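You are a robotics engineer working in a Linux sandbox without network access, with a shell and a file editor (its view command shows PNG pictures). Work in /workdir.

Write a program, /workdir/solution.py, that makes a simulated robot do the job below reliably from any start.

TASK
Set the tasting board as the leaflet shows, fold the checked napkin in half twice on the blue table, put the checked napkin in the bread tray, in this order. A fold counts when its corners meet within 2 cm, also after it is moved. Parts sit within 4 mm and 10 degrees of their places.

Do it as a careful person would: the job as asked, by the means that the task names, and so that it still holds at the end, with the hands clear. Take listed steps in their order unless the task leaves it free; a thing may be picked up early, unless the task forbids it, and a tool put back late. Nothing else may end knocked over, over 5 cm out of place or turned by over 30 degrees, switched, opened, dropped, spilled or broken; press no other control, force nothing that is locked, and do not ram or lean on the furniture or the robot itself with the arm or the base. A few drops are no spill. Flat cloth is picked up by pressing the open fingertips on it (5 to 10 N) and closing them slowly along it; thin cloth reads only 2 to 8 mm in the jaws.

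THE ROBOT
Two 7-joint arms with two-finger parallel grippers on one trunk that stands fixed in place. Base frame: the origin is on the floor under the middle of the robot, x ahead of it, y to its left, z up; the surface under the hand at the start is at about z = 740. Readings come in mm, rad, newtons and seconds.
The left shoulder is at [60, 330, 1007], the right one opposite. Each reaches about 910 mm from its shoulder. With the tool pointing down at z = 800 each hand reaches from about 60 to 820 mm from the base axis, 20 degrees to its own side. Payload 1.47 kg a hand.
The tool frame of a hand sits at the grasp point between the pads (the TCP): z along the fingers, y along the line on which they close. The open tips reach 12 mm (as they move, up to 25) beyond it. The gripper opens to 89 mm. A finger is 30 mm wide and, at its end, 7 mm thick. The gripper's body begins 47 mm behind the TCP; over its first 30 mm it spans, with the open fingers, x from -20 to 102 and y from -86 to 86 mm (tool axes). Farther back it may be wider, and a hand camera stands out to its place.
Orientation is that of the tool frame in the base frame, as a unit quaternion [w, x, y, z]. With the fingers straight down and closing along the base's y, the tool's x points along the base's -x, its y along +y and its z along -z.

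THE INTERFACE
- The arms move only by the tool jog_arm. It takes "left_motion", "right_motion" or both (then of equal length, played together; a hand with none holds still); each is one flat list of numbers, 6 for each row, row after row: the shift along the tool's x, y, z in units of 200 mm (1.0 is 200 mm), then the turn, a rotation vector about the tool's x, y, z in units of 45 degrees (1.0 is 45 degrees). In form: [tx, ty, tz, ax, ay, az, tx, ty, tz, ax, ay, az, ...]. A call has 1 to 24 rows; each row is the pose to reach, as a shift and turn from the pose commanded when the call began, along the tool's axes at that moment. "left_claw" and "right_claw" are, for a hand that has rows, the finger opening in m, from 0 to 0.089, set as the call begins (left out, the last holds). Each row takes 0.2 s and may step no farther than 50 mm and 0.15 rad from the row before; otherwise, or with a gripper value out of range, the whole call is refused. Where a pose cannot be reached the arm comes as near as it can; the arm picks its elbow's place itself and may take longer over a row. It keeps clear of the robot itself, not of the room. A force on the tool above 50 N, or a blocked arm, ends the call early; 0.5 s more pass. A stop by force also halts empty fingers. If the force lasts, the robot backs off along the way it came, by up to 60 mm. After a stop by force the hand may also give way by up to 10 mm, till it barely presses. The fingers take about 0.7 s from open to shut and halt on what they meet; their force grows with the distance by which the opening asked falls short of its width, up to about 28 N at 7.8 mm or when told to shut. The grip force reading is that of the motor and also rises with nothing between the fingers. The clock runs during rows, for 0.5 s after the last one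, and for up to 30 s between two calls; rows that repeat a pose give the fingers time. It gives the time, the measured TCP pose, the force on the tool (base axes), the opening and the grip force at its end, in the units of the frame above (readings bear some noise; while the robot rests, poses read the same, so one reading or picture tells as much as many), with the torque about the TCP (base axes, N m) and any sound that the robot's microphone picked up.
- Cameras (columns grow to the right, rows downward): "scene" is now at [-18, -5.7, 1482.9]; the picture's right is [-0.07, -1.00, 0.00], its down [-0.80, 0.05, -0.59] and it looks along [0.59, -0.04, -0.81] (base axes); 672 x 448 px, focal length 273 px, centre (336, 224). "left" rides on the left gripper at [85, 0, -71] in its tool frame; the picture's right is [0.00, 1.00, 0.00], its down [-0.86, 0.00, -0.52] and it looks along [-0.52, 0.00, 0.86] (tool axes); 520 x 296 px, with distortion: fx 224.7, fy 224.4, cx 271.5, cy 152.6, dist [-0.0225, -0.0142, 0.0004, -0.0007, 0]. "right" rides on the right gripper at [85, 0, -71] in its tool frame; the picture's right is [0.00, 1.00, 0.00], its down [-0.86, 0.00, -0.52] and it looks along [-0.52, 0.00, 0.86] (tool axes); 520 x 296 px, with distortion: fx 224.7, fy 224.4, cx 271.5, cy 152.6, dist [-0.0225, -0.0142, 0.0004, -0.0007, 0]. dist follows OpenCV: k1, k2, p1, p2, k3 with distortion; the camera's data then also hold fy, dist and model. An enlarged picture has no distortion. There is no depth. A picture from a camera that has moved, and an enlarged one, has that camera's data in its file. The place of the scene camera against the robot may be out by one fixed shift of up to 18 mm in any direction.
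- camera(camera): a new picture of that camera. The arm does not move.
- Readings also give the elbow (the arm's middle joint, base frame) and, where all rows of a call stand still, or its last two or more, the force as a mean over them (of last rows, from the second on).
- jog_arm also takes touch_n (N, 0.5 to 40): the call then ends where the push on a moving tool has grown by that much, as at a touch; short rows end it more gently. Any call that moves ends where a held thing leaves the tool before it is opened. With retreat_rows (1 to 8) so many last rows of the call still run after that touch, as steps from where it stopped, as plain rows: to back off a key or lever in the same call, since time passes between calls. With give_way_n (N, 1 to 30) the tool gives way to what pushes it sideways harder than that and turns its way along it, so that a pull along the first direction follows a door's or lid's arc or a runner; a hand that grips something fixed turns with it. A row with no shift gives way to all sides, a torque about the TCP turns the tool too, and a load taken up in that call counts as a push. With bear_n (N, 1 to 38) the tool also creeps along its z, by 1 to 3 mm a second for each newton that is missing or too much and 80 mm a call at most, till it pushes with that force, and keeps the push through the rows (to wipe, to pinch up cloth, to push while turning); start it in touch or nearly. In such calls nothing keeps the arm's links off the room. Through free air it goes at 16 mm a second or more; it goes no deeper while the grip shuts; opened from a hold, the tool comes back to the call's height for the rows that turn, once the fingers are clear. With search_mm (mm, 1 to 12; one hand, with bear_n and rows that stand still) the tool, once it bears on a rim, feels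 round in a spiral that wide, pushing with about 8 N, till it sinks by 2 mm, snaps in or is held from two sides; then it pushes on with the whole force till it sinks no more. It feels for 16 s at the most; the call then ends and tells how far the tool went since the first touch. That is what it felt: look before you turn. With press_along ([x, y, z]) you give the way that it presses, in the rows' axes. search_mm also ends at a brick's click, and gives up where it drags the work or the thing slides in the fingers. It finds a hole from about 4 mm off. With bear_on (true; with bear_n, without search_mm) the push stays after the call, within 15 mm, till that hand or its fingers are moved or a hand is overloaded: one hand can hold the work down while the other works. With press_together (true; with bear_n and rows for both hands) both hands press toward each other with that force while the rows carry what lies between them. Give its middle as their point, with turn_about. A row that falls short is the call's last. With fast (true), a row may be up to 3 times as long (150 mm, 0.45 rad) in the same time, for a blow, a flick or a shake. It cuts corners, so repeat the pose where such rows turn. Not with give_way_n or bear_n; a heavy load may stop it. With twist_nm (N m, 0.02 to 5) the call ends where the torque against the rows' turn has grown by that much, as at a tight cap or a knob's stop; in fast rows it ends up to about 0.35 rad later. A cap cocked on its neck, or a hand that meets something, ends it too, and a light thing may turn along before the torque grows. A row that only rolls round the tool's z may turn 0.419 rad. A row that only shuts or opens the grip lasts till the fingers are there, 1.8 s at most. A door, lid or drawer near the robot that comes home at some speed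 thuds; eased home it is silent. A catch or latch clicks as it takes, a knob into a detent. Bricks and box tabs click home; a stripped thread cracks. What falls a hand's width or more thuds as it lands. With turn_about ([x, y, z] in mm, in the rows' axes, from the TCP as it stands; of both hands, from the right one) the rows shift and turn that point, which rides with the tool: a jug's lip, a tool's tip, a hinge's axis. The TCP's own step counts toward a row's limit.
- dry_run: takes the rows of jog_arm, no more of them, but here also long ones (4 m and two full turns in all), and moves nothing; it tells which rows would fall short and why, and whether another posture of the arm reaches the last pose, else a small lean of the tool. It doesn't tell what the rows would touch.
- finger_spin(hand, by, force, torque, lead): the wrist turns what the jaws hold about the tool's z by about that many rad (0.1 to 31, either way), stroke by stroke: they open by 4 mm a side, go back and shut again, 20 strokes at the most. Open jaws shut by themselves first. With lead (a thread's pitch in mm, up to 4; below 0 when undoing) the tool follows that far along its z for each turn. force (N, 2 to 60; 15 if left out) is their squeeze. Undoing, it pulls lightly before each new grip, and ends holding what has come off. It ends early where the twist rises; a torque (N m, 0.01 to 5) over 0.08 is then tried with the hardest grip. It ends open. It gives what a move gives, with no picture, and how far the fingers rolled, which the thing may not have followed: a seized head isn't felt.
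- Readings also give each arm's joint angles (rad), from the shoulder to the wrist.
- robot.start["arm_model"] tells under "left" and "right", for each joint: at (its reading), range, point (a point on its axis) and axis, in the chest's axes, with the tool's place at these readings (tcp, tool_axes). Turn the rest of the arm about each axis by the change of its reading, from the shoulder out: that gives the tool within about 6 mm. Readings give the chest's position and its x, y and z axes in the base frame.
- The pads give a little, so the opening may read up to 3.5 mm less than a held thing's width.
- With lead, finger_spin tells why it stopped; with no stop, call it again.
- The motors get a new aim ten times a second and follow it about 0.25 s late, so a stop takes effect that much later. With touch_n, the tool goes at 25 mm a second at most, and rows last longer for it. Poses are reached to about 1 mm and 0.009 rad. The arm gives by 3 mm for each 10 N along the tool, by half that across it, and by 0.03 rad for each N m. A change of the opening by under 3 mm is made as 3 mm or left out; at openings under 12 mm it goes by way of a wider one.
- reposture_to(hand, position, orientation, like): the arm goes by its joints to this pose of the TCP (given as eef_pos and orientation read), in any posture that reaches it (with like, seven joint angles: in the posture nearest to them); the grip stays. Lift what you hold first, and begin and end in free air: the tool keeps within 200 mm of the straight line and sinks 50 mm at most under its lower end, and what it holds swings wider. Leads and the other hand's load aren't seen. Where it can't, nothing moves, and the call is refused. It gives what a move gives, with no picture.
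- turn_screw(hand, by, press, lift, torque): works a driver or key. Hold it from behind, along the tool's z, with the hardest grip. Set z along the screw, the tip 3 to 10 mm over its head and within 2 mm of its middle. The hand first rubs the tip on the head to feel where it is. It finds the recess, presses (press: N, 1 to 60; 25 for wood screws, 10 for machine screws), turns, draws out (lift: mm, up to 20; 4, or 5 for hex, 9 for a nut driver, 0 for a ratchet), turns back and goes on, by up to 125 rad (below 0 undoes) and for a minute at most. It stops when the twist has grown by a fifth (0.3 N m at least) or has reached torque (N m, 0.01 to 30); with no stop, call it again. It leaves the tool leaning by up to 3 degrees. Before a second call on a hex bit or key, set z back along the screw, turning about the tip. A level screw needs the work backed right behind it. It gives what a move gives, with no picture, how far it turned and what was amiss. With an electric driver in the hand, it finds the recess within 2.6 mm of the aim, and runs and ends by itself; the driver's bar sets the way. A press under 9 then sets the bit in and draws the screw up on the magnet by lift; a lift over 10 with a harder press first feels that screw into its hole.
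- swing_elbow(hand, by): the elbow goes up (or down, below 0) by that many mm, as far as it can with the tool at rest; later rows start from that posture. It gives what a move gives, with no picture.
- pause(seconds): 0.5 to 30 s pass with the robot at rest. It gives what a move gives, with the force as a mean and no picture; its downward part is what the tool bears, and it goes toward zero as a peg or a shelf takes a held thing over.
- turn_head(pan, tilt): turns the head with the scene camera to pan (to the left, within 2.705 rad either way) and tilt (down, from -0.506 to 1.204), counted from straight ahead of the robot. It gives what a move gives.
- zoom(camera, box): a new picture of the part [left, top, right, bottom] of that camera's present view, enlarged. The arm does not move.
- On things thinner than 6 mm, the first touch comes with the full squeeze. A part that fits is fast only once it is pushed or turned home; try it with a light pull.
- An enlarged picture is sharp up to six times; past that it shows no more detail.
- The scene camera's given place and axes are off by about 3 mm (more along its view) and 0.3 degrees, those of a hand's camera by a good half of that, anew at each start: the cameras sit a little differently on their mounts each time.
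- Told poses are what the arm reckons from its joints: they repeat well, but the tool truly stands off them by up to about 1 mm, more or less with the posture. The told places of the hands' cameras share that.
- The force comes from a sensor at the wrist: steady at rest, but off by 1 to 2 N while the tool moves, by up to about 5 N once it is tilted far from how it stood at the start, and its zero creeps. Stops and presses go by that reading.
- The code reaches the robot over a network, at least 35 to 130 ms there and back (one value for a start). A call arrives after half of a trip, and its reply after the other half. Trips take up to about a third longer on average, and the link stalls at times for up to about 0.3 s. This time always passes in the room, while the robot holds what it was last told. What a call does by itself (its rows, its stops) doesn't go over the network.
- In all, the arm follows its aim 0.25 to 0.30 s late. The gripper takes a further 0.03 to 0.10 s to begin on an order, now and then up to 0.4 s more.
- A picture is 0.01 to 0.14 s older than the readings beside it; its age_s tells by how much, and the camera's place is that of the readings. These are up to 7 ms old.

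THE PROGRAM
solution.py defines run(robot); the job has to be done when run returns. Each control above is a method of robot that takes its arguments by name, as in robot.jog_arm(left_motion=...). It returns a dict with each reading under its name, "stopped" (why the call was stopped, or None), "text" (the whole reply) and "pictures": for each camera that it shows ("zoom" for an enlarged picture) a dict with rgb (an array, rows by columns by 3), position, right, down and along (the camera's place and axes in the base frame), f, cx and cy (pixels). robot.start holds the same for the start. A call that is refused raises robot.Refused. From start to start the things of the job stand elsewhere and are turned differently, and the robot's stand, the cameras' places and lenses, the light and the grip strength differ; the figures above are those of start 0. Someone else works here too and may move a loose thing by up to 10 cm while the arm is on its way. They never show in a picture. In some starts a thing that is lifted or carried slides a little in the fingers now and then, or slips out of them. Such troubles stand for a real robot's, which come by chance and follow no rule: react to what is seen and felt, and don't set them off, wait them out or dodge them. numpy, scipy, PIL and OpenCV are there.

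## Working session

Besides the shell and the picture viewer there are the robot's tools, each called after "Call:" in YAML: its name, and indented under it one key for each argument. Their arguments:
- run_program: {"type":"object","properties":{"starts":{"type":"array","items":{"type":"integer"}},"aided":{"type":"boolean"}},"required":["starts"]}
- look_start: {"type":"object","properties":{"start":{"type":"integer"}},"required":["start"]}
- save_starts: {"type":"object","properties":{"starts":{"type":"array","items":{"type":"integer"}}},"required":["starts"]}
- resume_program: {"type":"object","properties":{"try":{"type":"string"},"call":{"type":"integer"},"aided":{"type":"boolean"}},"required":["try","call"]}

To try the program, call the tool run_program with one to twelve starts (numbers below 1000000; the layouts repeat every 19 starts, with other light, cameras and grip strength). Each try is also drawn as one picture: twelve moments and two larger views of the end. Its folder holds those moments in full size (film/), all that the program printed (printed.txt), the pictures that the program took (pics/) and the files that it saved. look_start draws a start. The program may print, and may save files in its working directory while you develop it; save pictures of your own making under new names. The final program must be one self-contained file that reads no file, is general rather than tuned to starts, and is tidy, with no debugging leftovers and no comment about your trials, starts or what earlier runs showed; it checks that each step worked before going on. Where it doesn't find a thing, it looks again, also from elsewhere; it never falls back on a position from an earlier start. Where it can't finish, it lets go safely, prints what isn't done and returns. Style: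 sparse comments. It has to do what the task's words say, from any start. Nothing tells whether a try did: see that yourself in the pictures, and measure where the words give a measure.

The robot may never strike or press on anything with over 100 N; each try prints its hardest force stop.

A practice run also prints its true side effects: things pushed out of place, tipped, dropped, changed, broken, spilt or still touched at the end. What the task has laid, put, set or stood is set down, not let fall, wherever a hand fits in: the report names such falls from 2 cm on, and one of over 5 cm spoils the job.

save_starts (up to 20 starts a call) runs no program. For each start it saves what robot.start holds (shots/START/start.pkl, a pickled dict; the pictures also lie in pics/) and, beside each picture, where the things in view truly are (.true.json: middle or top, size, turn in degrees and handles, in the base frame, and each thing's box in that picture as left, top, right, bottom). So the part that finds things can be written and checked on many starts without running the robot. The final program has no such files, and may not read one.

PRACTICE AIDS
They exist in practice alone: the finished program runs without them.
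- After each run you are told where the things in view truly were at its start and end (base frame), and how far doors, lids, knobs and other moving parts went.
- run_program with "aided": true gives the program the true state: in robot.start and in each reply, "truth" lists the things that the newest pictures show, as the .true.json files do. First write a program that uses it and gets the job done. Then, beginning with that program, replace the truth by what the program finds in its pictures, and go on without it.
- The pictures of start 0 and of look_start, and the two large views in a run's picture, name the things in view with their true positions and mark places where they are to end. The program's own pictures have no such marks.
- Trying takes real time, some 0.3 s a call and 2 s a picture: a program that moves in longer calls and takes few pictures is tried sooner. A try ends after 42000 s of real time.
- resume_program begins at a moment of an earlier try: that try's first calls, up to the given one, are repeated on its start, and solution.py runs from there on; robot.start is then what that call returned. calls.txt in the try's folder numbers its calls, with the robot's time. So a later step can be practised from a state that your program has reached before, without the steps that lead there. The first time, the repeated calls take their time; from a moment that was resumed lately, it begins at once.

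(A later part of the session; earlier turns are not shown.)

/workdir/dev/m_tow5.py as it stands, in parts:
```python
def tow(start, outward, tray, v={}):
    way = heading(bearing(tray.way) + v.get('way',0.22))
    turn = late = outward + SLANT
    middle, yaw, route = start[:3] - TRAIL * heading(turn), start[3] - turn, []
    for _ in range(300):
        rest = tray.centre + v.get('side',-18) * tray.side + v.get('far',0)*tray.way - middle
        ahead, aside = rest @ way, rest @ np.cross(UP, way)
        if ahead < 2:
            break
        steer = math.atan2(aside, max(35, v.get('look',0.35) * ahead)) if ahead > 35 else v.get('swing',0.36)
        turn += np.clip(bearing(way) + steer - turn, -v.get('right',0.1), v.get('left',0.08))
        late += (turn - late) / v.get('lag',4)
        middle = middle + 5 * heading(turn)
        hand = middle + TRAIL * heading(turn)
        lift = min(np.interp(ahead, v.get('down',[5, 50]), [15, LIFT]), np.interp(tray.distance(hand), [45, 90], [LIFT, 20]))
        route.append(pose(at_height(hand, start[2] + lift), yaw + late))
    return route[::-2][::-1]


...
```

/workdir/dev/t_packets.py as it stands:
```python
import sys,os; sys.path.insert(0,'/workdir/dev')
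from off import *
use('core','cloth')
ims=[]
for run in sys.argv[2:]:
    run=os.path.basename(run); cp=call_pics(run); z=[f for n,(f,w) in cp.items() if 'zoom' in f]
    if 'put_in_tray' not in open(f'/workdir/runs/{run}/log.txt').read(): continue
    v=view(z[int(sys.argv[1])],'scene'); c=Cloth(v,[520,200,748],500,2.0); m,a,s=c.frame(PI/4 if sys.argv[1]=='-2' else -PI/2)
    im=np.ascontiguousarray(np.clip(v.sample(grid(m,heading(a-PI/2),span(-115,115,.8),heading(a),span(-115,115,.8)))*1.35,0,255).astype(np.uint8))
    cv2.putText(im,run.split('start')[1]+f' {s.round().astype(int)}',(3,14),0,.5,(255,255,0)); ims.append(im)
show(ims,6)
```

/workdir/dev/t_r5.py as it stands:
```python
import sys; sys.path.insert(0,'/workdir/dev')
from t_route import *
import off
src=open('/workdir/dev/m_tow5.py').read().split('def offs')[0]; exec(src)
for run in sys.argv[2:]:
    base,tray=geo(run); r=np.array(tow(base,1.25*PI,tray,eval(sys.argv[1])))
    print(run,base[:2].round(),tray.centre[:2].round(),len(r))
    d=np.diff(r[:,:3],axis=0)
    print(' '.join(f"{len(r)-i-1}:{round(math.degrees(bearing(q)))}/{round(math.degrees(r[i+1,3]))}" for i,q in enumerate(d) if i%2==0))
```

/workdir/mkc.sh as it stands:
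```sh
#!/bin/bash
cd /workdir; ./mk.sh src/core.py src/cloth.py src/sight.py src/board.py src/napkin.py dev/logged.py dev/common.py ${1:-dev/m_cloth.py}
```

Call:
run_program:
  starts: [171,172,173,174,175,176,177,178,179,180,181,182]

```text
start 171: the program ran to its end; ended at 516 s after 377 calls; force stops 0; side effects: none; picture: runs/157_start171/film.png
truly, at the start (base frame, mm): beer tasting board middle [652.0, -414.0, 751.0], turned -76.0 degrees; tasting glass middle [509.0, -237.0, 784.0], turned 14.0 degrees; wheat beer card middle [370.0, -408.0, 770.0], turned -90.0 degrees; tasting glass middle [485.0, -345.0, 784.0], turned -122.0 degrees; pale beer card middle [370.0, -275.0, 770.0], turned -90.0 degrees; tasting glass middle [328.0, -417.0, 784.0], turned -3.0 degrees; amber beer card middle [370.0, -474.0, 770.0], turned -90.0 degrees; tasting glass middle [508.0, -478.0, 784.0], turned 24.0 degrees; hoppy beer card middle [370.0, -342.0, 770.0], turned -90.0 degrees; checked napkin middle [516.0, 5.0, 740.0], its own corners [[325.0, 186.0, 741.0], [338.0, -176.0, 741.0], [698.0, -170.0, 741.0], [685.0, 193.0, 741.0]], 100% lying open; blue table top [645.0, -30.0, 740.0], turned -90.0 degrees; bread tray top [602.0, 366.0, 745.0], turned -98.0 degrees; bread tray middle [602.0, 366.0, 755.0], turned -98.0 degrees
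truly, at the end (base frame, mm): beer tasting board middle [652.0, -414.0, 751.0], turned -76.0 degrees; tasting glass middle [643.0, -305.0, 793.0], turned 14.0 degrees; wheat beer card middle [586.0, -320.0, 774.0], turned -76.0 degrees; tasting glass middle [660.0, -376.0, 793.0], turned -122.0 degrees; pale beer card middle [603.0, -389.0, 774.0], turned -76.0 degrees; tasting glass middle [694.0, -515.0, 793.0], turned 86.0 degrees; amber beer card middle [620.0, -459.0, 774.0], turned -76.0 degrees; tasting glass middle [677.0, -444.0, 793.0], turned 24.0 degrees; hoppy beer card middle [637.0, -529.0, 774.0], turned -76.0 degrees; checked napkin middle [602.0, 371.0, 748.0], its own corners [[644.0, 249.0, 747.0], [635.0, 254.0, 749.0], [644.0, 261.0, 754.0], [648.0, 260.0, 746.0]], 26% lying open; blue table top [645.0, -30.0, 740.0], turned -90.0 degrees; bread tray top [602.0, 366.0, 745.0], turned -98.0 degrees; domed lid middle [530.0, 835.0, 748.0], turned -90.0 degrees

start 172: the program ran to its end; ended at 636 s after 463 calls; force stops 0; side effects: none; picture: runs/157_start172/film.png
truly, at the start (base frame, mm): beer tasting board middle [581.0, -243.0, 751.0], turned -89.0 degrees; tasting glass middle [434.0, -136.0, 784.0], turned -58.0 degrees; wheat beer card middle [270.0, -308.0, 770.0], turned -90.0 degrees; tasting glass middle [343.0, -161.0, 784.0], turned 49.0 degrees; pale beer card middle [270.0, -176.0, 770.0], turned -90.0 degrees; tasting glass middle [436.0, -263.0, 784.0], turned 97.0 degrees; amber beer card middle [270.0, -374.0, 770.0], turned -90.0 degrees; tasting glass middle [471.0, -399.0, 784.0], turned -46.0 degrees; hoppy beer card middle [270.0, -242.0, 770.0], turned -90.0 degrees; checked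 napkin middle [396.0, 107.0, 740.0], its own corners [[216.0, 299.0, 741.0], [207.0, -63.0, 741.0], [567.0, -79.0, 741.0], [576.0, 284.0, 741.0]], 100% lying open; blue table top [545.0, 70.0, 740.0], turned -90.0 degrees; bread tray top [434.0, 472.0, 745.0], turned -92.0 degrees; leaflet middle [784.0, -199.0, 873.0], turned -92.0 degrees
truly, at the end (base frame, mm): beer tasting board middle [582.0, -243.0, 751.0], turned -89.0 degrees; tasting glass middle [596.0, -133.0, 793.0], turned -58.0 degrees; wheat beer card middle [536.0, -135.0, 774.0], turned 91.0 degrees; tasting glass middle [598.0, -206.0, 793.0], turned 48.0 degrees; pale beer card middle [538.0, -208.0, 774.0], turned -89.0 degrees; tasting glass middle [600.0, -278.0, 793.0], turned 98.0 degrees; amber beer card middle [541.0, -279.0, 774.0], turned -89.0 degrees; tasting glass middle [601.0, -350.0, 793.0], turned -47.0 degrees; hoppy beer card middle [543.0, -352.0, 774.0], turned -89.0 degrees; checked napkin middle [422.0, 474.0, 748.0], its own corners [[479.0, 359.0, 747.0], [469.0, 362.0, 748.0], [475.0, 371.0, 754.0], [479.0, 367.0, 746.0]], 27% lying open; blue table top [545.0, 70.0, 740.0], turned -90.0 degrees; bread tray top [434.0, 472.0, 745.0], turned -92.0 degrees; bread tray middle [434.0, 472.0, 755.0], turned -92.0 degrees
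an arm was stopped: stopped in row 24 (right hand): the held thing left the tool; the commanded pose is now the measured one; trying again
an arm was stopped: stopped in row 1 (right hand): the held thing left the tool; the commanded pose is now the measured one; trying again

start 173: the program ran to its end; ended at 491 s after 373 calls; force stops 0; side effects: none; picture: runs/157_start173/film.png
truly, at the start (base frame, mm): beer tasting board middle [658.0, -467.0, 751.0], turned -83.0 degrees; tasting glass middle [503.0, -349.0, 784.0], turned -160.0 degrees; wheat beer card middle [370.0, -458.0, 770.0], turned -90.0 degrees; tasting glass middle [437.0, -478.0, 784.0], turned 7.0 degrees; pale beer card middle [370.0, -325.0, 770.0], turned -90.0 degrees; tasting glass middle [297.0, -544.0, 784.0], turned 68.0 degrees; amber beer card middle [370.0, -524.0, 770.0], turned -90.0 degrees; tasting glass middle [490.0, -584.0, 784.0], turned -143.0 degrees; hoppy beer card middle [370.0, -392.0, 770.0], turned -90.0 degrees; checked napkin middle [557.0, -44.0, 740.0], its own corners [[376.0, 147.0, 741.0], [369.0, -215.0, 741.0], [729.0, -229.0, 741.0], [735.0, 134.0, 742.0]], 100% lying open; blue table top [645.0, -80.0, 740.0], turned -90.0 degrees; bread tray top [636.0, 301.0, 745.0], turned -116.0 degrees
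truly, at the end (base frame, mm): beer tasting board middle [658.0, -467.0, 751.0], turned -83.0 degrees; tasting glass middle [662.0, -357.0, 793.0], turned -160.0 degrees; wheat beer card middle [604.0, -364.0, 774.0], turned -83.0 degrees; tasting glass middle [670.0, -430.0, 793.0], turned 7.0 degrees; pale beer card middle [612.0, -436.0, 774.0], turned -83.0 degrees; tasting glass middle [678.0, -501.0, 793.0], turned 67.0 degrees; amber beer card middle [621.0, -508.0, 774.0], turned -83.0 degrees; tasting glass middle [688.0, -573.0, 793.0], turned -143.0 degrees; hoppy beer card middle [629.0, -579.0, 774.0], turned -83.0 degrees; checked napkin middle [634.0, 305.0, 748.0], its own corners [[634.0, 177.0, 747.0], [627.0, 183.0, 748.0], [636.0, 186.0, 753.0], [641.0, 185.0, 746.0]], 26% lying open; blue table top [645.0, -80.0, 740.0], turned -90.0 degrees; bread tray top [636.0, 301.0, 745.0], turned -116.0 degrees; domed lid middle [530.0, 785.0, 748.0], turned -90.0 degrees

start 174: the program ran to its end; ended at 578 s after 402 calls; force stops 0; side effects: none; picture: runs/157_start174/film.png
truly, at the start (base frame, mm): beer tasting board middle [560.0, -363.0, 751.0], turned 84.0 degrees; tasting glass middle [421.0, -231.0, 784.0], turned -117.0 degrees; wheat beer card middle [320.0, -408.0, 770.0], turned -90.0 degrees; tasting glass middle [411.0, -433.0, 784.0], turned 49.0 degrees; pale beer card middle [320.0, -276.0, 770.0], turned -90.0 degrees; tasting glass middle [495.0, -581.0, 784.0], turned -148.0 degrees; amber beer card middle [320.0, -474.0, 770.0], turned -90.0 degrees; tasting glass middle [243.0, -188.0, 784.0], turned 128.0 degrees; hoppy beer card middle [320.0, -342.0, 770.0], turned -90.0 degrees; checked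 napkin middle [515.0, -3.0, 740.0], its own corners [[330.0, 184.0, 741.0], [331.0, -179.0, 741.0], [691.0, -184.0, 741.0], [690.0, 179.0, 741.0]], 100% lying open; blue table top [595.0, -30.0, 740.0], turned -90.0 degrees; bread tray top [434.0, 385.0, 745.0], turned -77.0 degrees
truly, at the end (base frame, mm): beer tasting board middle [560.0, -363.0, 751.0], turned 84.0 degrees; tasting glass middle [555.0, -253.0, 793.0], turned -118.0 degrees; wheat beer card middle [591.0, -474.0, 774.0], turned 84.0 degrees; tasting glass middle [533.0, -468.0, 793.0], turned 50.0 degrees; pale beer card middle [598.0, -403.0, 774.0], turned 84.0 degrees; tasting glass middle [540.0, -396.0, 793.0], turned -148.0 degrees; amber beer card middle [606.0, -330.0, 774.0], turned 84.0 degrees; tasting glass middle [548.0, -324.0, 793.0], turned 128.0 degrees; hoppy beer card middle [613.0, -259.0, 774.0], turned 84.0 degrees; checked napkin middle [429.0, 391.0, 748.0], its own corners [[509.0, 293.0, 747.0], [503.0, 294.0, 748.0], [508.0, 300.0, 753.0], [510.0, 302.0, 746.0]], 26% lying open; blue table top [595.0, -30.0, 740.0], turned -90.0 degrees; bread tray top [434.0, 385.0, 745.0], turned -77.0 degrees; bread tray middle [434.0, 385.0, 755.0], turned -77.0 degrees; domed lid middle [480.0, 835.0, 748.0], turned -90.0 degrees; domed lid middle [570.0, 835.0, 748.0], turned -90.0 degrees

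start 175: the program ran to its end; ended at 517 s after 382 calls; force stops 0; side effects: none; picture: runs/157_start175/film.png
truly, at the start (base frame, mm): beer tasting board middle [598.0, -326.0, 751.0], turned -107.0 degrees; tasting glass middle [364.0, -201.0, 784.0], turned -99.0 degrees; wheat beer card middle [320.0, -358.0, 770.0], turned -90.0 degrees; tasting glass middle [454.0, -187.0, 784.0], turned -111.0 degrees; pale beer card middle [320.0, -226.0, 770.0], turned -90.0 degrees; tasting glass middle [405.0, -360.0, 784.0], turned 149.0 degrees; amber beer card middle [320.0, -424.0, 770.0], turned -90.0 degrees; tasting glass middle [523.0, -531.0, 784.0], turned 93.0 degrees; hoppy beer card middle [320.0, -292.0, 770.0], turned -90.0 degrees; checked napkin middle [475.0, 45.0, 740.0], its own corners [[291.0, 234.0, 741.0], [290.0, -129.0, 741.0], [650.0, -138.0, 741.0], [651.0, 226.0, 741.0]], 100% lying open; blue table top [595.0, 20.0, 740.0], turned -90.0 degrees; bread tray top [501.0, 438.0, 745.0], turned -75.0 degrees
truly, at the end (base frame, mm): beer tasting board middle [599.0, -326.0, 751.0], turned -107.0 degrees; tasting glass middle [625.0, -295.0, 793.0], turned -70.0 degrees; wheat beer card middle [590.0, -210.0, 774.0], turned -107.0 degrees; tasting glass middle [646.0, -226.0, 793.0], turned -111.0 degrees; pale beer card middle [568.0, -280.0, 774.0], turned -107.0 degrees; tasting glass middle [605.0, -366.0, 793.0], turned 148.0 degrees; amber beer card middle [548.0, -348.0, 774.0], turned -107.0 degrees; tasting glass middle [584.0, -433.0, 793.0], turned 92.0 degrees; hoppy beer card middle [528.0, -416.0, 774.0], turned -107.0 degrees; checked napkin middle [491.0, 445.0, 749.0], its own corners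 [[579.0, 353.0, 747.0], [568.0, 353.0, 749.0], [575.0, 361.0, 753.0], [579.0, 364.0, 746.0]], 26% lying open; blue table top [595.0, 20.0, 740.0], turned -90.0 degrees; bread tray top [501.0, 438.0, 745.0], turned -75.0 degrees; bread tray middle [501.0, 438.0, 755.0], turned -75.0 degrees; domed lid middle [480.0, 885.0, 748.0], turned -90.0 degrees

start 176: the program ran to its end; ended at 775 s after 550 calls; force stops 0; side effects: none; picture: runs/157_start176/film.png
truly, at the start (base frame, mm): beer tasting board middle [687.0, -381.0, 751.0], turned -92.0 degrees; tasting glass middle [538.0, -322.0, 784.0], turned -2.0 degrees; wheat beer card middle [370.0, -408.0, 770.0], turned -90.0 degrees; tasting glass middle [393.0, -593.0, 784.0], turned -136.0 degrees; pale beer card middle [370.0, -275.0, 770.0], turned -90.0 degrees; tasting glass middle [430.0, -224.0, 784.0], turned 31.0 degrees; amber beer card middle [370.0, -474.0, 770.0], turned -90.0 degrees; tasting glass middle [450.0, -400.0, 784.0], turned -139.0 degrees; hoppy beer card middle [370.0, -342.0, 770.0], turned -90.0 degrees; checked napkin middle [525.0, -5.0, 740.0], its own corners [[341.0, 184.0, 741.0], [340.0, -179.0, 741.0], [700.0, -188.0, 741.0], [701.0, 176.0, 741.0]], 100% lying open; blue table top [645.0, -30.0, 740.0], turned -90.0 degrees; bread tray top [602.0, 342.0, 745.0], turned -102.0 degrees; bread tray middle [602.0, 342.0, 755.0], turned -102.0 degrees
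truly, at the end (base frame, mm): beer tasting board middle [684.0, -381.0, 751.0], turned -93.0 degrees; tasting glass middle [702.0, -345.0, 793.0], turned -3.0 degrees; wheat beer card middle [649.0, -270.0, 774.0], turned -93.0 degrees; tasting glass middle [694.0, -488.0, 793.0], turned -137.0 degrees; pale beer card middle [644.0, -342.0, 774.0], turned -93.0 degrees; tasting glass middle [706.0, -273.0, 793.0], turned 30.0 degrees; amber beer card middle [641.0, -414.0, 774.0], turned -93.0 degrees; tasting glass middle [699.0, -417.0, 793.0], turned -140.0 degrees; hoppy beer card middle [637.0, -486.0, 774.0], turned -93.0 degrees; checked napkin middle [599.0, 348.0, 749.0], its own corners [[632.0, 223.0, 747.0], [634.0, 231.0, 748.0], [636.0, 235.0, 751.0], [636.0, 235.0, 746.0]], 26% lying open; blue table top [645.0, -30.0, 740.0], turned -90.0 degrees; bread tray top [602.0, 342.0, 745.0], turned -102.0 degrees; domed lid middle [530.0, 835.0, 748.0], turned -90.0 degrees
the glass does not go into its well; trying again
an arm was stopped: stopped in row 5 (right hand): the held thing left the tool; the commanded pose is now the measured one; trying again
an arm was stopped: stopped in row 3 (right hand): the held thing left the tool; the commanded pose is now the measured one; trying again

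start 177: the program ran to its end; ended at 596 s after 411 calls; force stops 0; side effects: none; picture: runs/157_start177/film.png
truly, at the start (base frame, mm): beer tasting board middle [534.0, -564.0, 751.0], turned -7.0 degrees; tasting glass middle [562.0, -429.0, 784.0], turned 4.0 degrees; wheat beer card middle [320.0, -458.0, 770.0], turned -90.0 degrees; tasting glass middle [243.0, -266.0, 784.0], turned -96.0 degrees; pale beer card middle [320.0, -326.0, 770.0], turned -90.0 degrees; tasting glass middle [271.0, -533.0, 784.0], turned 89.0 degrees; amber beer card middle [320.0, -524.0, 770.0], turned -90.0 degrees; tasting glass middle [387.0, -284.0, 784.0], turned -137.0 degrees; hoppy beer card middle [320.0, -392.0, 770.0], turned -90.0 degrees; checked napkin middle [438.0, -51.0, 740.0], its own corners [[256.0, 139.0, 741.0], [251.0, -223.0, 741.0], [611.0, -235.0, 741.0], [616.0, 128.0, 741.0]], 100% lying open; blue table top [595.0, -80.0, 740.0], turned -90.0 degrees; bread tray top [493.0, 343.0, 745.0], turned -83.0 degrees
truly, at the end (base frame, mm): beer tasting board middle [534.0, -564.0, 751.0], turned -7.0 degrees; tasting glass middle [573.0, -554.0, 793.0], turned 5.0 degrees; wheat beer card middle [422.0, -592.0, 774.0], turned -7.0 degrees; tasting glass middle [645.0, -562.0, 793.0], turned -96.0 degrees; pale beer card middle [493.0, -602.0, 774.0], turned -7.0 degrees; tasting glass middle [429.0, -534.0, 793.0], turned 85.0 degrees; amber beer card middle [565.0, -610.0, 774.0], turned -7.0 degrees; tasting glass middle [500.0, -544.0, 793.0], turned -138.0 degrees; hoppy beer card middle [637.0, -620.0, 774.0], turned -7.0 degrees; checked napkin middle [484.0, 340.0, 748.0], its own corners [[555.0, 235.0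, 747.0], [550.0, 238.0, 748.0], [552.0, 245.0, 753.0], [558.0, 245.0, 746.0]], 26% lying open; blue table top [595.0, -80.0, 740.0], turned -90.0 degrees; bread tray top [493.0, 343.0, 745.0], turned -83.0 degrees; domed lid middle [480.0, 785.0, 748.0], turned -90.0 degrees; strawberry tiramisu cup middle [480.0, 875.0, 770.0], turned -50.0 degrees; bread tray middle [493.0, 343.0, 755.0], turned -83.0 degrees; domed lid middle [570.0, 785.0, 748.0], turned -90.0 degrees
the glass is not where it was; trying again

start 178: the program ran to its end; ended at 543 s after 378 calls; force stops 0; side effects: none; picture: runs/157_start178/film.png
truly, at the start (base frame, mm): beer tasting board middle [686.0, -250.0, 751.0], turned -87.0 degrees; tasting glass middle [541.0, -137.0, 784.0], turned 119.0 degrees; wheat beer card middle [370.0, -308.0, 770.0], turned -90.0 degrees; tasting glass middle [467.0, -220.0, 784.0], turned 8.0 degrees; pale beer card middle [370.0, -175.0, 770.0], turned -90.0 degrees; tasting glass middle [556.0, -398.0, 784.0], turned 128.0 degrees; amber beer card middle [370.0, -374.0, 770.0], turned -90.0 degrees; tasting glass middle [412.0, -475.0, 784.0], turned 50.0 degrees; hoppy beer card middle [370.0, -242.0, 770.0], turned -90.0 degrees; checked napkin middle [555.0, 101.0, 740.0], its own corners [[361.0, 279.0, 741.0], [380.0, -83.0, 741.0], [740.0, -71.0, 741.0], [720.0, 292.0, 741.0]], 100% lying open; blue table top [645.0, 70.0, 740.0], turned -90.0 degrees; bread tray top [496.0, 450.0, 745.0], turned -105.0 degrees; bread tray middle [496.0, 450.0, 755.0], turned -105.0 degrees
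truly, at the end (base frame, mm): beer tasting board middle [686.0, -250.0, 751.0], turned -87.0 degrees; tasting glass middle [697.0, -140.0, 793.0], turned 118.0 degrees; wheat beer card middle [638.0, -143.0, 774.0], turned -87.0 degrees; tasting glass middle [701.0, -212.0, 793.0], turned 7.0 degrees; pale beer card middle [642.0, -215.0, 774.0], turned -87.0 degrees; tasting glass middle [709.0, -355.0, 793.0], turned 128.0 degrees; amber beer card middle [646.0, -288.0, 774.0], turned -87.0 degrees; tasting glass middle [704.0, -283.0, 793.0], turned 49.0 degrees; hoppy beer card middle [650.0, -359.0, 774.0], turned -87.0 degrees; checked napkin middle [489.0, 457.0, 748.0], its own corners [[517.0, 332.0, 747.0], [514.0, 338.0, 748.0], [522.0, 344.0, 753.0], [519.0, 340.0, 746.0]], 27% lying open; blue table top [645.0, 70.0, 740.0], turned -90.0 degrees; bread tray top [496.0, 450.0, 745.0], turned -105.0 degrees; bread tray middle [496.0, 450.0, 755.0], turned -105.0 degrees

start 179: the program ran to its end; ended at 540 s after 397 calls; force stops 0; side effects: none; picture: runs/157_start179/film.png
truly, at the start (base frame, mm): beer tasting board middle [628.0, -309.0, 751.0], turned -86.0 degrees; tasting glass middle [380.0, -339.0, 784.0], turned -169.0 degrees; wheat beer card middle [320.0, -358.0, 770.0], turned -90.0 degrees; tasting glass middle [457.0, -457.0, 784.0], turned -77.0 degrees; pale beer card middle [320.0, -226.0, 770.0], turned -90.0 degrees; tasting glass middle [507.0, -342.0, 784.0], turned -175.0 degrees; amber beer card middle [320.0, -424.0, 770.0], turned -90.0 degrees; tasting glass middle [262.0, -256.0, 784.0], turned 85.0 degrees; hoppy beer card middle [320.0, -292.0, 770.0], turned -90.0 degrees; checked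 napkin middle [497.0, 40.0, 740.0], its own corners [[319.0, 234.0, 741.0], [306.0, -128.0, 741.0], [666.0, -148.0, 741.0], [679.0, 215.0, 741.0]], 100% lying open; blue table top [595.0, 20.0, 740.0], turned -90.0 degrees; bread tray top [574.0, 402.0, 745.0], turned -87.0 degrees; leaflet middle [809.0, -275.0, 873.0], turned -91.0 degrees
truly, at the end (base frame, mm): beer tasting board middle [628.0, -309.0, 751.0], turned -86.0 degrees; tasting glass middle [642.0, -270.0, 793.0], turned -169.0 degrees; wheat beer card middle [578.0, -203.0, 774.0], turned -86.0 degrees; tasting glass middle [654.0, -416.0, 793.0], turned -75.0 degrees; pale beer card middle [584.0, -275.0, 774.0], turned -86.0 degrees; tasting glass middle [648.0, -343.0, 793.0], turned -175.0 degrees; amber beer card middle [589.0, -347.0, 774.0], turned -86.0 degrees; tasting glass middle [637.0, -199.0, 793.0], turned 36.0 degrees; hoppy beer card middle [595.0, -420.0, 774.0], turned -86.0 degrees; checked napkin middle [569.0, 410.0, 749.0], its own corners [[630.0, 300.0, 747.0], [623.0, 302.0, 748.0], [626.0, 306.0, 753.0], [633.0, 308.0, 746.0]], 26% lying open; blue table top [595.0, 20.0, 740.0], turned -90.0 degrees; bread tray top [574.0, 402.0, 745.0], turned -87.0 degrees; domed lid middle [480.0, 885.0, 748.0], turned -90.0 degrees; bread tray middle [574.0, 402.0, 755.0], turned -87.0 degrees

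start 180: the program ran to its end; ended at 557 s after 385 calls; force stops 0; side effects: none; picture: runs/157_start180/film.png
truly, at the start (base frame, mm): beer tasting board middle [585.0, -340.0, 751.0], turned 85.0 degrees; tasting glass middle [462.0, -175.0, 784.0], turned 168.0 degrees; wheat beer card middle [270.0, -308.0, 770.0], turned -90.0 degrees; tasting glass middle [337.0, -490.0, 784.0], turned -4.0 degrees; pale beer card middle [270.0, -176.0, 770.0], turned -90.0 degrees; tasting glass middle [335.0, -360.0, 784.0], turned 42.0 degrees; amber beer card middle [270.0, -374.0, 770.0], turned -90.0 degrees; tasting glass middle [440.0, -444.0, 784.0], turned 89.0 degrees; hoppy beer card middle [270.0, -242.0, 770.0], turned -90.0 degrees; checked napkin middle [441.0, 81.0, 740.0], its own corners [[286.0, 294.0, 741.0], [233.0, -65.0, 741.0], [588.0, -124.0, 741.0], [641.0, 235.0, 741.0]], 100% lying open; blue table top [545.0, 70.0, 740.0], turned -90.0 degrees; bread tray top [476.0, 452.0, 745.0], turned -82.0 degrees; leaflet middle [770.0, -222.0, 873.0], turned -89.0 degrees
truly, at the end (base frame, mm): beer tasting board middle [585.0, -340.0, 751.0], turned 85.0 degrees; tasting glass middle [579.0, -230.0, 793.0], turned 169.0 degrees; wheat beer card middle [617.0, -451.0, 774.0], turned 85.0 degrees; tasting glass middle [572.0, -301.0, 793.0], turned -4.0 degrees; pale beer card middle [624.0, -380.0, 774.0], turned 85.0 degrees; tasting glass middle [566.0, -373.0, 793.0], turned 41.0 degrees; amber beer card middle [631.0, -308.0, 774.0], turned 85.0 degrees; tasting glass middle [559.0, -445.0, 793.0], turned 89.0 degrees; hoppy beer card middle [637.0, -237.0, 774.0], turned 84.0 degrees; checked napkin middle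 [477.0, 448.0, 748.0], its own corners [[559.0, 350.0, 747.0], [556.0, 350.0, 747.0], [563.0, 366.0, 753.0], [558.0, 364.0, 746.0]], 26% lying open; blue table top [545.0, 70.0, 740.0], turned -90.0 degrees; bread tray top [476.0, 452.0, 745.0], turned -82.0 degrees; bread tray middle [476.0, 452.0, 755.0], turned -82.0 degrees

start 181: the program ran to its end; ended at 541 s after 379 calls; force stops 0; side effects: none; picture: runs/157_start181/film.png
truly, at the start (base frame, mm): beer tasting board middle [666.0, -297.0, 751.0], turned -101.0 degrees; tasting glass middle [515.0, -176.0, 784.0], turned 23.0 degrees; wheat beer card middle [370.0, -308.0, 770.0], turned -90.0 degrees; tasting glass middle [321.0, -152.0, 784.0], turned -11.0 degrees; pale beer card middle [370.0, -175.0, 770.0], turned -90.0 degrees; tasting glass middle [496.0, -290.0, 784.0], turned -99.0 degrees; amber beer card middle [370.0, -374.0, 770.0], turned -90.0 degrees; tasting glass middle [429.0, -403.0, 784.0], turned 141.0 degrees; hoppy beer card middle [370.0, -242.0, 770.0], turned -90.0 degrees; checked napkin middle [547.0, 102.0, 740.0], its own corners [[366.0, 293.0, 741.0], [360.0, -70.0, 741.0], [719.0, -83.0, 741.0], [725.0, 281.0, 741.0]], 100% lying open; blue table top [645.0, 70.0, 740.0], turned -90.0 degrees; bread tray top [477.0, 481.0, 745.0], turned -110.0 degrees
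truly, at the end (base frame, mm): beer tasting board middle [666.0, -297.0, 751.0], turned -101.0 degrees; tasting glass middle [703.0, -193.0, 793.0], turned 23.0 degrees; wheat beer card middle [645.0, -183.0, 774.0], turned -101.0 degrees; tasting glass middle [690.0, -264.0, 793.0], turned -61.0 degrees; pale beer card middle [631.0, -254.0, 774.0], turned -101.0 degrees; tasting glass middle [675.0, -334.0, 793.0], turned -99.0 degrees; amber beer card middle [618.0, -325.0, 774.0], turned -101.0 degrees; tasting glass middle [662.0, -406.0, 793.0], turned 141.0 degrees; hoppy beer card middle [605.0, -395.0, 774.0], turned -101.0 degrees; checked napkin middle [482.0, 479.0, 748.0], its own corners [[509.0, 355.0, 747.0], [509.0, 358.0, 748.0], [519.0, 366.0, 751.0], [515.0, 368.0, 746.0]], 27% lying open; blue table top [645.0, 70.0, 740.0], turned -90.0 degrees; bread tray top [477.0, 481.0, 745.0], turned -110.0 degrees; bread tray middle [477.0, 481.0, 755.0], turned -110.0 degrees

start 182: the program ran to its end; ended at 571 s after 417 calls; force stops 0; side effects: none; picture: runs/157_start182/film.png
truly, at the start (base frame, mm): beer tasting board middle [638.0, -420.0, 751.0], turned -88.0 degrees; tasting glass middle [423.0, -341.0, 784.0], turned 39.0 degrees; wheat beer card middle [320.0, -458.0, 770.0], turned -90.0 degrees; tasting glass middle [270.0, -293.0, 784.0], turned 65.0 degrees; pale beer card middle [320.0, -326.0, 770.0], turned -90.0 degrees; tasting glass middle [250.0, -419.0, 784.0], turned -108.0 degrees; amber beer card middle [320.0, -524.0, 770.0], turned -90.0 degrees; tasting glass middle [407.0, -505.0, 784.0], turned 98.0 degrees; hoppy beer card middle [320.0, -392.0, 770.0], turned -90.0 degrees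; checked napkin middle [496.0, -57.0, 740.0], its own corners [[314.0, 133.0, 741.0], [309.0, -230.0, 741.0], [669.0, -241.0, 741.0], [673.0, 123.0, 741.0]], 100% lying open; blue table top [595.0, -80.0, 740.0], turned -90.0 degrees; bread tray top [525.0, 330.0, 745.0], turned -78.0 degrees
truly, at the end (base frame, mm): beer tasting board middle [638.0, -420.0, 751.0], turned -88.0 degrees; tasting glass middle [651.0, -310.0, 793.0], turned 39.0 degrees; wheat beer card middle [592.0, -314.0, 774.0], turned -88.0 degrees; tasting glass middle [653.0, -382.0, 793.0], turned 25.0 degrees; pale beer card middle [595.0, -385.0, 774.0], turned -87.0 degrees; tasting glass middle [656.0, -454.0, 793.0], turned -108.0 degrees; amber beer card middle [598.0, -457.0, 774.0], turned -88.0 degrees; tasting glass middle [659.0, -526.0, 793.0], turned 98.0 degrees; hoppy beer card middle [601.0, -529.0, 774.0], turned -87.0 degrees; checked napkin middle [528.0, 340.0, 748.0], its own corners [[620.0, 252.0, 747.0], [603.0, 246.0, 748.0], [611.0, 255.0, 752.0], [620.0, 262.0, 746.0]], 27% lying open; blue table top [595.0, -80.0, 740.0], turned -90.0 degrees; bread tray top [525.0, 330.0, 745.0], turned -78.0 degrees; domed lid middle [480.0, 785.0, 748.0], turned -90.0 degrees; domed lid middle [570.0, 785.0, 748.0], turned -90.0 degrees; bread tray middle [525.0, 330.0, 755.0], turned -78.0 degrees
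```

```bash
cd /workdir && python3 - <<'E'
import numpy as np
D={171:[[644,249,747],[635,254,749],[644,261,754],[648,260,746]],
172:[[479,359,747],[469,362,748],[475,371,754],[479,367,746]],
173:[[634,177,747],[627,183,748],[636,186,753],[641,185,746]],
174:[[509,293,747],[503,294,748],[508,300,753],[510,302,746]],
175:[[579,353,747],[568,353,749],[575,361,753],[579,364,746]],
176:[[632,223,747],[634,231,748],[636,235,751],[636,235,746]],
177:[[555,235,747],[550,238,748],[552,245,753],[558,245,746]],
178:[[517,332,747],[514,338,748],[522,344,753],[519,340,746]],
179:[[630,300,747],[623,302,748],[626,306,753],[633,308,746]],
180:[[559,350,747],[556,350,747],[563,366,753],[558,364,746]],
181:[[509,355,747],[509,358,748],[519,366,751],[515,368,746]],
182:[[620,252,747],[603,246,748],[611,255,752],[620,262,746]]}
for k,C in D.items():
    C=np.array(C,float); print(k,round(max(np.linalg.norm(p-q) for p in C for q in C),1))
E
python3 dev/t_packets.py -1 runs/157_start*; grep -n "pinch_fold" runs/157_start182/log.txt | tail -4; grep -n "pinch_fold" runs/157_start180/log.txt | tail -2
```

```text
171 14.6
172 14.5
173 14.3
174 10.8
175 15.8
176 13.3
177 12.0
178 14.3
179 11.8
180 18.5
181 15.4
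182 23.4
400:400 jog_ar pinch<pinch_fold<carry<put_in_tray | l [567.4, -50.9, 767.4] F[0.1, -0.9, 7.7] w11.5
401:401 jog_ar pinch<pinch_fold<carry<put_in_tray | l [569.6, -50.4, 770.4] F[1.4, -0.9, 9.6] w4.5
402:402 jog_ar grip<pinch<pinch_fold<carry | l [569.7, -50.6, 770.3] F[0.8, -0.5, 10.2] w4.5
403:403 jog_ar pinch<pinch_fold<carry<put_in_tray | l [565.8, -47.8, 775.2] F[1.2, 1.1, 3.0] w3.2
370:370 jog_ar grip<pinch<pinch_fold<carry | l [571.5, 6.4, 767.2] F[-0.5, -1.1, 7.0] w11.2
371:371 jog_ar pinch<pinch_fold<carry<put_in_tray | l [570.1, 9.2, 773.0] F[0.8, 0.1, 0.1] w9.9
```

View /workdir/pics/m.png

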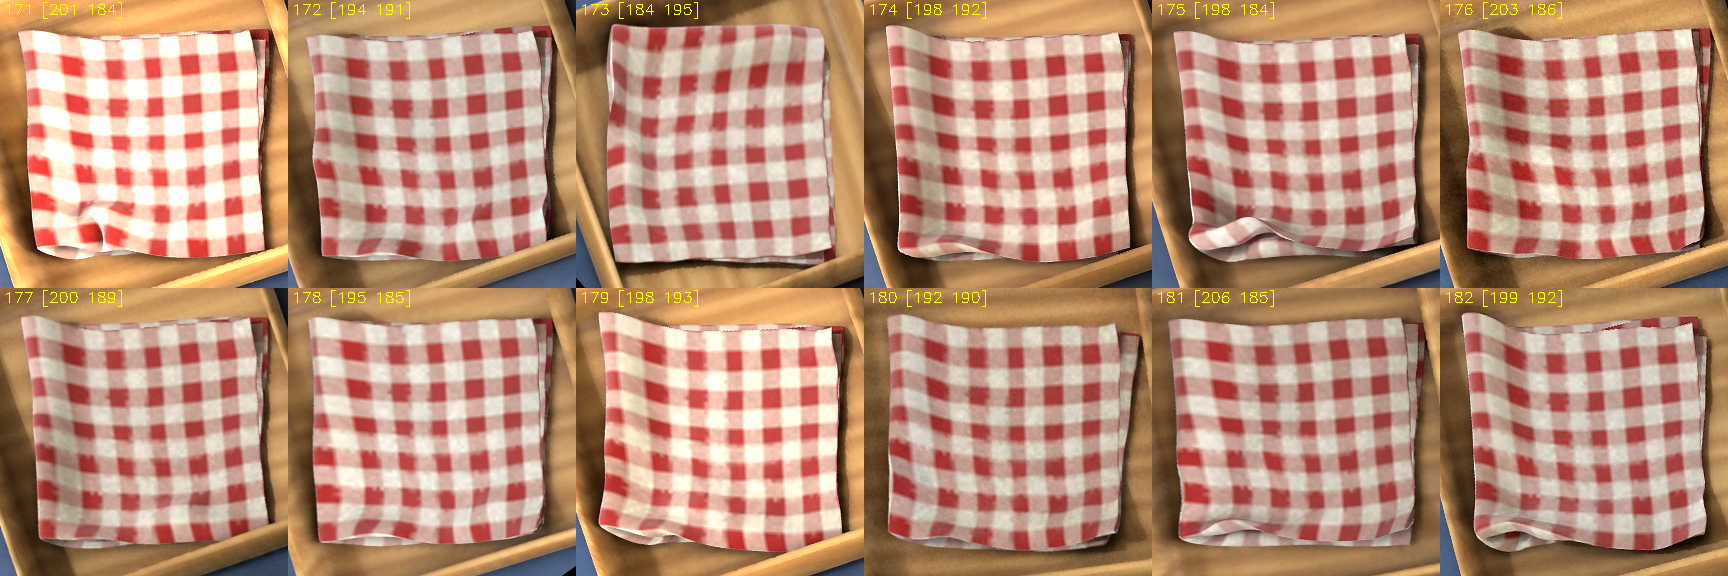

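```bash
cd /workdir && rm -rf src_bak16 && cp -r src src_bak16 && sed -i "s/v.get('way',0.22)/v.get('way',0.05)/; s/v.get('side',-18)/v.get('side',-21)/; s/v.get('look',0.35)/v.get('look',0.2)/; s/v.get('swing',0.36)/v.get('swing',0.45)/; s/v.get('right',0.1)/v.get('right',0.2)/; s/\[9,6,3\]/[17,13,9,4,2]/" dev/m_tow5.py && ./mkc.sh dev/m_tow5.py && echo "[dict()]" > /tmp/variants && rm -f /tmp/variant_*; python3 dev/t_r5.py {} 157_start182
```

```text
157_start182 [570. -51.] [540. 335.] 40
39:154/293 37:108/254 35:62/211 33:17/166 31:-11/123 29:67/107 27:76/106 25:88/109 23:99/116 21:110/124 19:117/132 17:122/140 15:116/147 13:112/151 11:109/154 9:107/155 7:106/156 5:106/157 3:169/163 1:156/175
```

Call:
resume_program:
  try: "157_start182"
  call: 403
  aided: true

```text
start 182: the program ran to its end; ended at 573 s after 36 calls; force stops 0; side effects: none; picture: runs/158_start182/film.png
truly, at the start (base frame, mm): beer tasting board middle [638.0, -420.0, 751.0], turned -88.0 degrees; tasting glass middle [423.0, -341.0, 784.0], turned 39.0 degrees; wheat beer card middle [320.0, -458.0, 770.0], turned -90.0 degrees; tasting glass middle [270.0, -293.0, 784.0], turned 65.0 degrees; pale beer card middle [320.0, -326.0, 770.0], turned -90.0 degrees; tasting glass middle [250.0, -419.0, 784.0], turned -108.0 degrees; amber beer card middle [320.0, -524.0, 770.0], turned -90.0 degrees; tasting glass middle [407.0, -505.0, 784.0], turned 98.0 degrees; hoppy beer card middle [320.0, -392.0, 770.0], turned -90.0 degrees; checked napkin middle [496.0, -57.0, 740.0], its own corners [[314.0, 133.0, 741.0], [309.0, -230.0, 741.0], [669.0, -241.0, 741.0], [673.0, 123.0, 741.0]], 100% lying open; blue table top [595.0, -80.0, 740.0], turned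 -90.0 degrees; bread tray top [525.0, 330.0, 745.0], turned -78.0 degrees
truly, at the end (base frame, mm): beer tasting board middle [638.0, -420.0, 751.0], turned -88.0 degrees; tasting glass middle [651.0, -310.0, 793.0], turned 39.0 degrees; wheat beer card middle [592.0, -314.0, 774.0], turned -88.0 degrees; tasting glass middle [653.0, -382.0, 793.0], turned 25.0 degrees; pale beer card middle [595.0, -385.0, 774.0], turned -87.0 degrees; tasting glass middle [656.0, -454.0, 793.0], turned -108.0 degrees; amber beer card middle [598.0, -457.0, 774.0], turned -88.0 degrees; tasting glass middle [659.0, -526.0, 793.0], turned 98.0 degrees; hoppy beer card middle [601.0, -529.0, 774.0], turned -87.0 degrees; checked napkin middle [524.0, 339.0, 749.0], its own corners [[616.0, 251.0, 747.0], [598.0, 243.0, 748.0], [604.0, 251.0, 752.0], [615.0, 259.0, 746.0]], 27% lying open; blue table top [595.0, -80.0, 740.0], turned -90.0 degrees; bread tray top [525.0, 330.0, 745.0], turned -78.0 degrees; domed lid middle [480.0, 785.0, 748.0], turned -90.0 degrees; domed lid middle [570.0, 785.0, 748.0], turned -90.0 degrees; bread tray middle [525.0, 330.0, 755.0], turned -78.0 degrees
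{}
w 2.8 [20,13,10][9,1,-5]=22 (141,z1) 14/9,-4 (36,z1) 10/11,-5 (-32,z1) 9/14,-4 (-25,z1) 6/19,-1 (-25,z1) 8/19,3 (-18,z26) 8/17,-1 (-10,z6) 8/17,-1 (-1,z6) w 2.8 [16,8,8][17,11,-1]=23 (-1,z6)
```

```bash
cd /workdir && python3 dev/t_packets.py -2 runs/157_start*; grep -n "first_fold\|second_fold\|put_in_tray" runs/157_start182/log.txt | cut -c1-190 | sed -n 1,75p
```

```text
334:334 jog_ar park<first_fold<fold_napkin | l [260.2, 600.2, 960.5] F[0.6, 0.5, -0.5] w88.8 | r [259.5, -599.0, 959.8] F[0.3, -0.3, 0.1] w22.0
335:335 camera look<find<find_napkin<first_fold
337:337 camera look<first_fold<fold_napkin
338:338 jog_ar middle_line<first_fold<fold_napkin | l [498.6, 123.3, 889.4] F[0.4, 0.6, -0.2] w88.8 | r [486.9, -229.9, 888.1] F[0.4, -0.3, -0.4] w88.8
339:339 camera look<calibrate_hand<middle_line<first_fold
340:340 camera look<middle_line<first_fold<fold_napkin
341:341 camera look<calibrate_hand<middle_line<first_fold
342:342 camera look<middle_line<first_fold<fold_napkin
343:343 jog_ar middle_line<first_fold<fold_napkin | l [491.0, 103.3, 809.5] F[0.4, 0.8, -0.3] w40.5 | r [490.7, -220.2, 810.5] F[0.6, -0.2, -0.3] w40.0
344:344 camera look<middle_line<first_fold<fold_napkin
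345:345 camera look<middle_line<first_fold<fold_napkin
346:346 jog_ar touch_down<pinch<first_fold<fold_napkin | l [492.3, 103.7, 777.1] F[0.4, 1.0, -0.4] w40.5 | r [489.7, -220.1, 776.0] F[-0.1, -0.4, -0.2] w40.0
347:347 jog_ar touch_down<pinch<first_fold<fold_napkin | l [491.7, 103.7, 765.1] F[0.2, 0.7, 0.7] w40.5 STOP stopped in row 1 (left hand): the force on the tool changed by as much
348:348 jog_ar touch_down<pinch<first_fold<fold_napkin | r [490.7, -220.2, 765.2] F[0.5, -0.7, 1.0] w40.5 STOP stopped in row 1 (right hand): the force on the tool changed by as muc
349:349 jog_ar pinch<first_fold<fold_napkin | l [492.8, 103.2, 764.9] F[-0.6, 1.8, 6.9] w40.8 | r [490.5, -220.1, 765.0] F[-0.6, -1.6, 7.7] w40.5
350:350 jog_ar pinch<first_fold<fold_napkin | l [492.3, 103.1, 764.8] F[0.6, 0.3, 6.1] w40.8 | r [490.4, -220.0, 765.0] F[-0.3, -1.1, 5.9] w40.5
351:351 jog_ar pinch<first_fold<fold_napkin | l [491.7, 102.9, 765.8] F[-0.7, 0.8, 9.9] w13.2 | r [491.8, -219.9, 766.1] F[0.1, -0.7, 8.7] w12.8
352:352 jog_ar pinch<first_fold<fold_napkin | l [491.4, 103.2, 765.3] F[-0.2, 0.6, 7.6] w2.8 | r [490.6, -219.9, 765.5] F[1.4, -0.2, 5.9] w2.0
353:353 jog_ar grip<pinch<first_fold<fold_napkin | l [491.4, 103.2, 765.3] F[-0.2, 0.6, 7.4] w2.8 | r [490.6, -219.9, 765.5] F[1.2, -0.3, 5.8] w2.0
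354:354 jog_ar pinch<first_fold<fold_napkin | l [490.0, 104.9, 773.5] F[0.5, -0.1, -0.5] w2.0 | r [488.0, -220.6, 773.4] F[0.1, 0.1, -0.4] w2.0
355:355 jog_ar first_fold<fold_napkin | l [499.0, 168.1, 961.5] F[0.6, 0.2, -0.5] w2.0 | r [284.4, -71.3, 963.5] F[0.5, -0.3, 0.0] w2.0
356:356 jog_ar first_fold<fold_napkin | l [656.4, 10.6, 775.5] F[-0.2, 0.5, -0.1] w2.0 | r [428.9, -217.1, 774.4] F[0.0, -0.3, 0.0] w2.0
357:357 jog_ar grip<let_go<first_fold<fold_napkin | l [656.6, 10.6, 775.6] F[0.4, 0.4, -0.7] w24.0
358:358 jog_ar let_go<first_fold<fold_napkin | l [656.5, 10.6, 874.6] F[0.6, 0.5, -0.2] w24.0
359:359 jog_ar park<second_fold<fold_napkin | l [258.6, 599.6, 961.2] F[0.4, 0.7, -0.5] w24.0
360:360 camera look<find<find_napkin<second_fold
362:362 jog_ar take_open_corner<second_fold<fold_napkin | r [443.4, -111.3, 866.2] F[0.2, -0.5, -0.4] w2.0
363:363 jog_ar take_open_corner<second_fold<fold_napkin | l [296.7, -75.6, 855.7] F[0.4, 0.3, -0.4] w85.2
364:364 swing_ take_open_corner<second_fold<fold_napkin
365:365 jog_ar take_open_corner<second_fold<fold_napkin | l [296.3, -115.9, 805.9] F[0.8, 0.2, -0.2] w85.2
366:366 jog_ar take_open_corner<second_fold<fold_napkin | l [342.1, -115.1, 775.6] F[0.2, 0.0, -0.1] w85.2
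367:367 jog_ar grip<take_open_corner<second_fold<fold_napkin | l [340.8, -115.0, 775.8] F[0.3, -0.1, -0.1] w60.0
368:368 jog_ar grip<take_open_corner<second_fold<fold_napkin | l [340.9, -115.0, 775.8] F[0.3, -0.1, -0.2] w40.0
369:369 jog_ar grip<take_open_corner<second_fold<fold_napkin | l [340.9, -115.0, 775.8] F[0.4, 0.0, -0.1] w20.0
370:370 jog_ar grip<take_open_corner<second_fold<fold_napkin | l [340.9, -115.0, 775.8] F[0.4, 0.1, 0.0] w2.5
371:371 jog_ar grip<take_open_corner<second_fold<fold_napkin | l [340.9, -115.0, 775.8] F[0.5, 0.2, 0.0] w2.5
372:372 jog_ar flip<second_fold<fold_napkin | l [542.2, 64.3, 845.0] F[1.1, -0.1, -0.7] w2.5 | r [621.1, -18.9, 847.2] F[-0.3, 0.3, -0.1] w2.0
373:373 jog_ar flip<second_fold<fold_napkin | l [582.4, 107.8, 781.1] F[2.2, -0.9, -0.7] w2.5 | r [660.4, 27.2, 780.5] F[-1.2, 1.2, 0.3] w2.0
374:374 jog_ar grip<flip<second_fold<fold_napkin | l [582.0, 107.8, 780.7] F[0.6, 0.6, -0.2] w16.5 | r [660.7, 25.6, 779.7] F[0.2, -0.6, -0.3] w24.0
375:375 jog_ar flip<second_fold<fold_napkin | l [532.7, 206.6, 911.7] F[0.6, 0.1, -0.3] w16.5 | r [575.9, -59.8, 909.3] F[0.1, -0.6, -0.5] w24.0
376:376 jog_ar park<second_fold<fold_napkin | l [262.0, 600.5, 960.0] F[0.8, 0.3, -0.5] w16.5 | r [260.5, -599.7, 960.9] F[-0.2, -0.7, -0.2] w24.0
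377:377 repost park<second_fold<fold_napkin
378:378 repost park<second_fold<fold_napkin
379:379 camera look<find<find_napkin<second_fold
381:381 jog_ar park<look<carry<put_in_tray | l [260.2, 599.8, 960.1] F[0.5, 0.5, -0.8] w16.5 | r [260.0, -599.8, 959.8] F[0.0, -0.5, -0.2] w24.0
382:382 repost park<look<carry<put_in_tray
386:386 jog_ar pinch_fold<carry<put_in_tray | l [546.6, -78.8, 829.8] F[0.4, 0.7, -0.5] w43.5
387:387 camera look<pinch_fold<carry<put_in_tray
390:390 jog_ar pinch<pinch_fold<carry<put_in_tray | l [556.6, -66.5, 764.7] F[0.1, 1.6, 5.9] w44.0
391:391 jog_ar pinch<pinch_fold<carry<put_in_tray | l [557.2, -65.7, 764.5] F[0.9, 2.0, 6.8] w44.0
392:392 jog_ar pinch<pinch_fold<carry<put_in_tray | l [557.9, -64.5, 764.6] F[1.3, 1.4, 6.5] w40.8
393:393 jog_ar pinch<pinch_fold<carry<put_in_tray | l [559.4, -62.7, 764.8] F[2.0, 0.9, 7.0] w36.8
394:394 jog_ar pinch<pinch_fold<carry<put_in_tray | l [560.2, -60.6, 764.7] F[2.2, 0.6, 6.3] w31.5
395:395 jog_ar pinch<pinch_fold<carry<put_in_tray | l [560.5, -60.1, 764.8] F[0.0, 0.5, 7.7] w28.0
396:396 jog_ar pinch<pinch_fold<carry<put_in_tray | l [561.9, -58.9, 765.5] F[-1.2, -0.5, 8.4] w24.5
397:397 jog_ar pinch<pinch_fold<carry<put_in_tray | l [563.8, -56.1, 765.9] F[-1.0, -0.4, 7.6] w20.8
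398:398 jog_ar pinch<pinch_fold<carry<put_in_tray | l [565.1, -54.5, 766.9] F[-0.8, -1.0, 8.9] w16.0
399:399 jog_ar pinch<pinch_fold<carry<put_in_tray | l [566.6, -52.8, 767.3] F[-0.1, -1.2, 8.8] w13.2
400:400 jog_ar pinch<pinch_fold<carry<put_in_tray | l [567.4, -50.9, 767.4] F[0.1, -0.9, 7.7] w11.5
401:401 jog_ar pinch<pinch_fold<carry<put_in_tray | l [569.6, -50.4, 770.4] F[1.4, -0.9, 9.6] w4.5
403:403 jog_ar pinch<pinch_fold<carry<put_in_tray | l [565.8, -47.8, 775.2] F[1.2, 1.1, 3.0] w3.2
404:404 jog_ar carry<put_in_tray | l [450.5, 39.3, 788.8] F[0.5, 0.5, -0.7] w2.8
405:405 jog_ar carry<put_in_tray | l [474.8, 100.9, 792.6] F[0.6, 0.4, -0.6] w2.8
406:406 camera look<carry<put_in_tray
407:407 jog_ar carry<put_in_tray | l [602.5, 147.1, 803.4] F[0.5, 0.3, -0.8] w2.8
408:408 jog_ar carry<put_in_tray | l [569.6, 276.9, 814.1] F[0.7, 0.5, -0.4] w2.8
409:409 jog_ar carry<put_in_tray | l [519.3, 387.5, 803.0] F[0.6, 0.5, -0.6] w2.8
410:410 jog_ar carry<put_in_tray | l [480.3, 393.6, 785.5] F[0.5, 0.2, -0.4] w2.8
411:411 jog_ar grip<let_go<carry<put_in_tray | l [480.1, 393.5, 785.5] F[0.6, 0.5, -0.5] w24.0
412:412 jog_ar let_go<carry<put_in_tray | l [480.3, 393.6, 886.2] F[0.5, 0.5, -0.9] w24.0
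413:413 jog_ar park<look<carry<put_in_tray | l [260.6, 601.6, 959.4] F[0.5, 0.8, -0.1] w24.0 | r [260.0, -599.8, 959.8] F[0.3, -0.6, -0.2] w24.0
414:414 repost park<look<carry<put_in_tray
```

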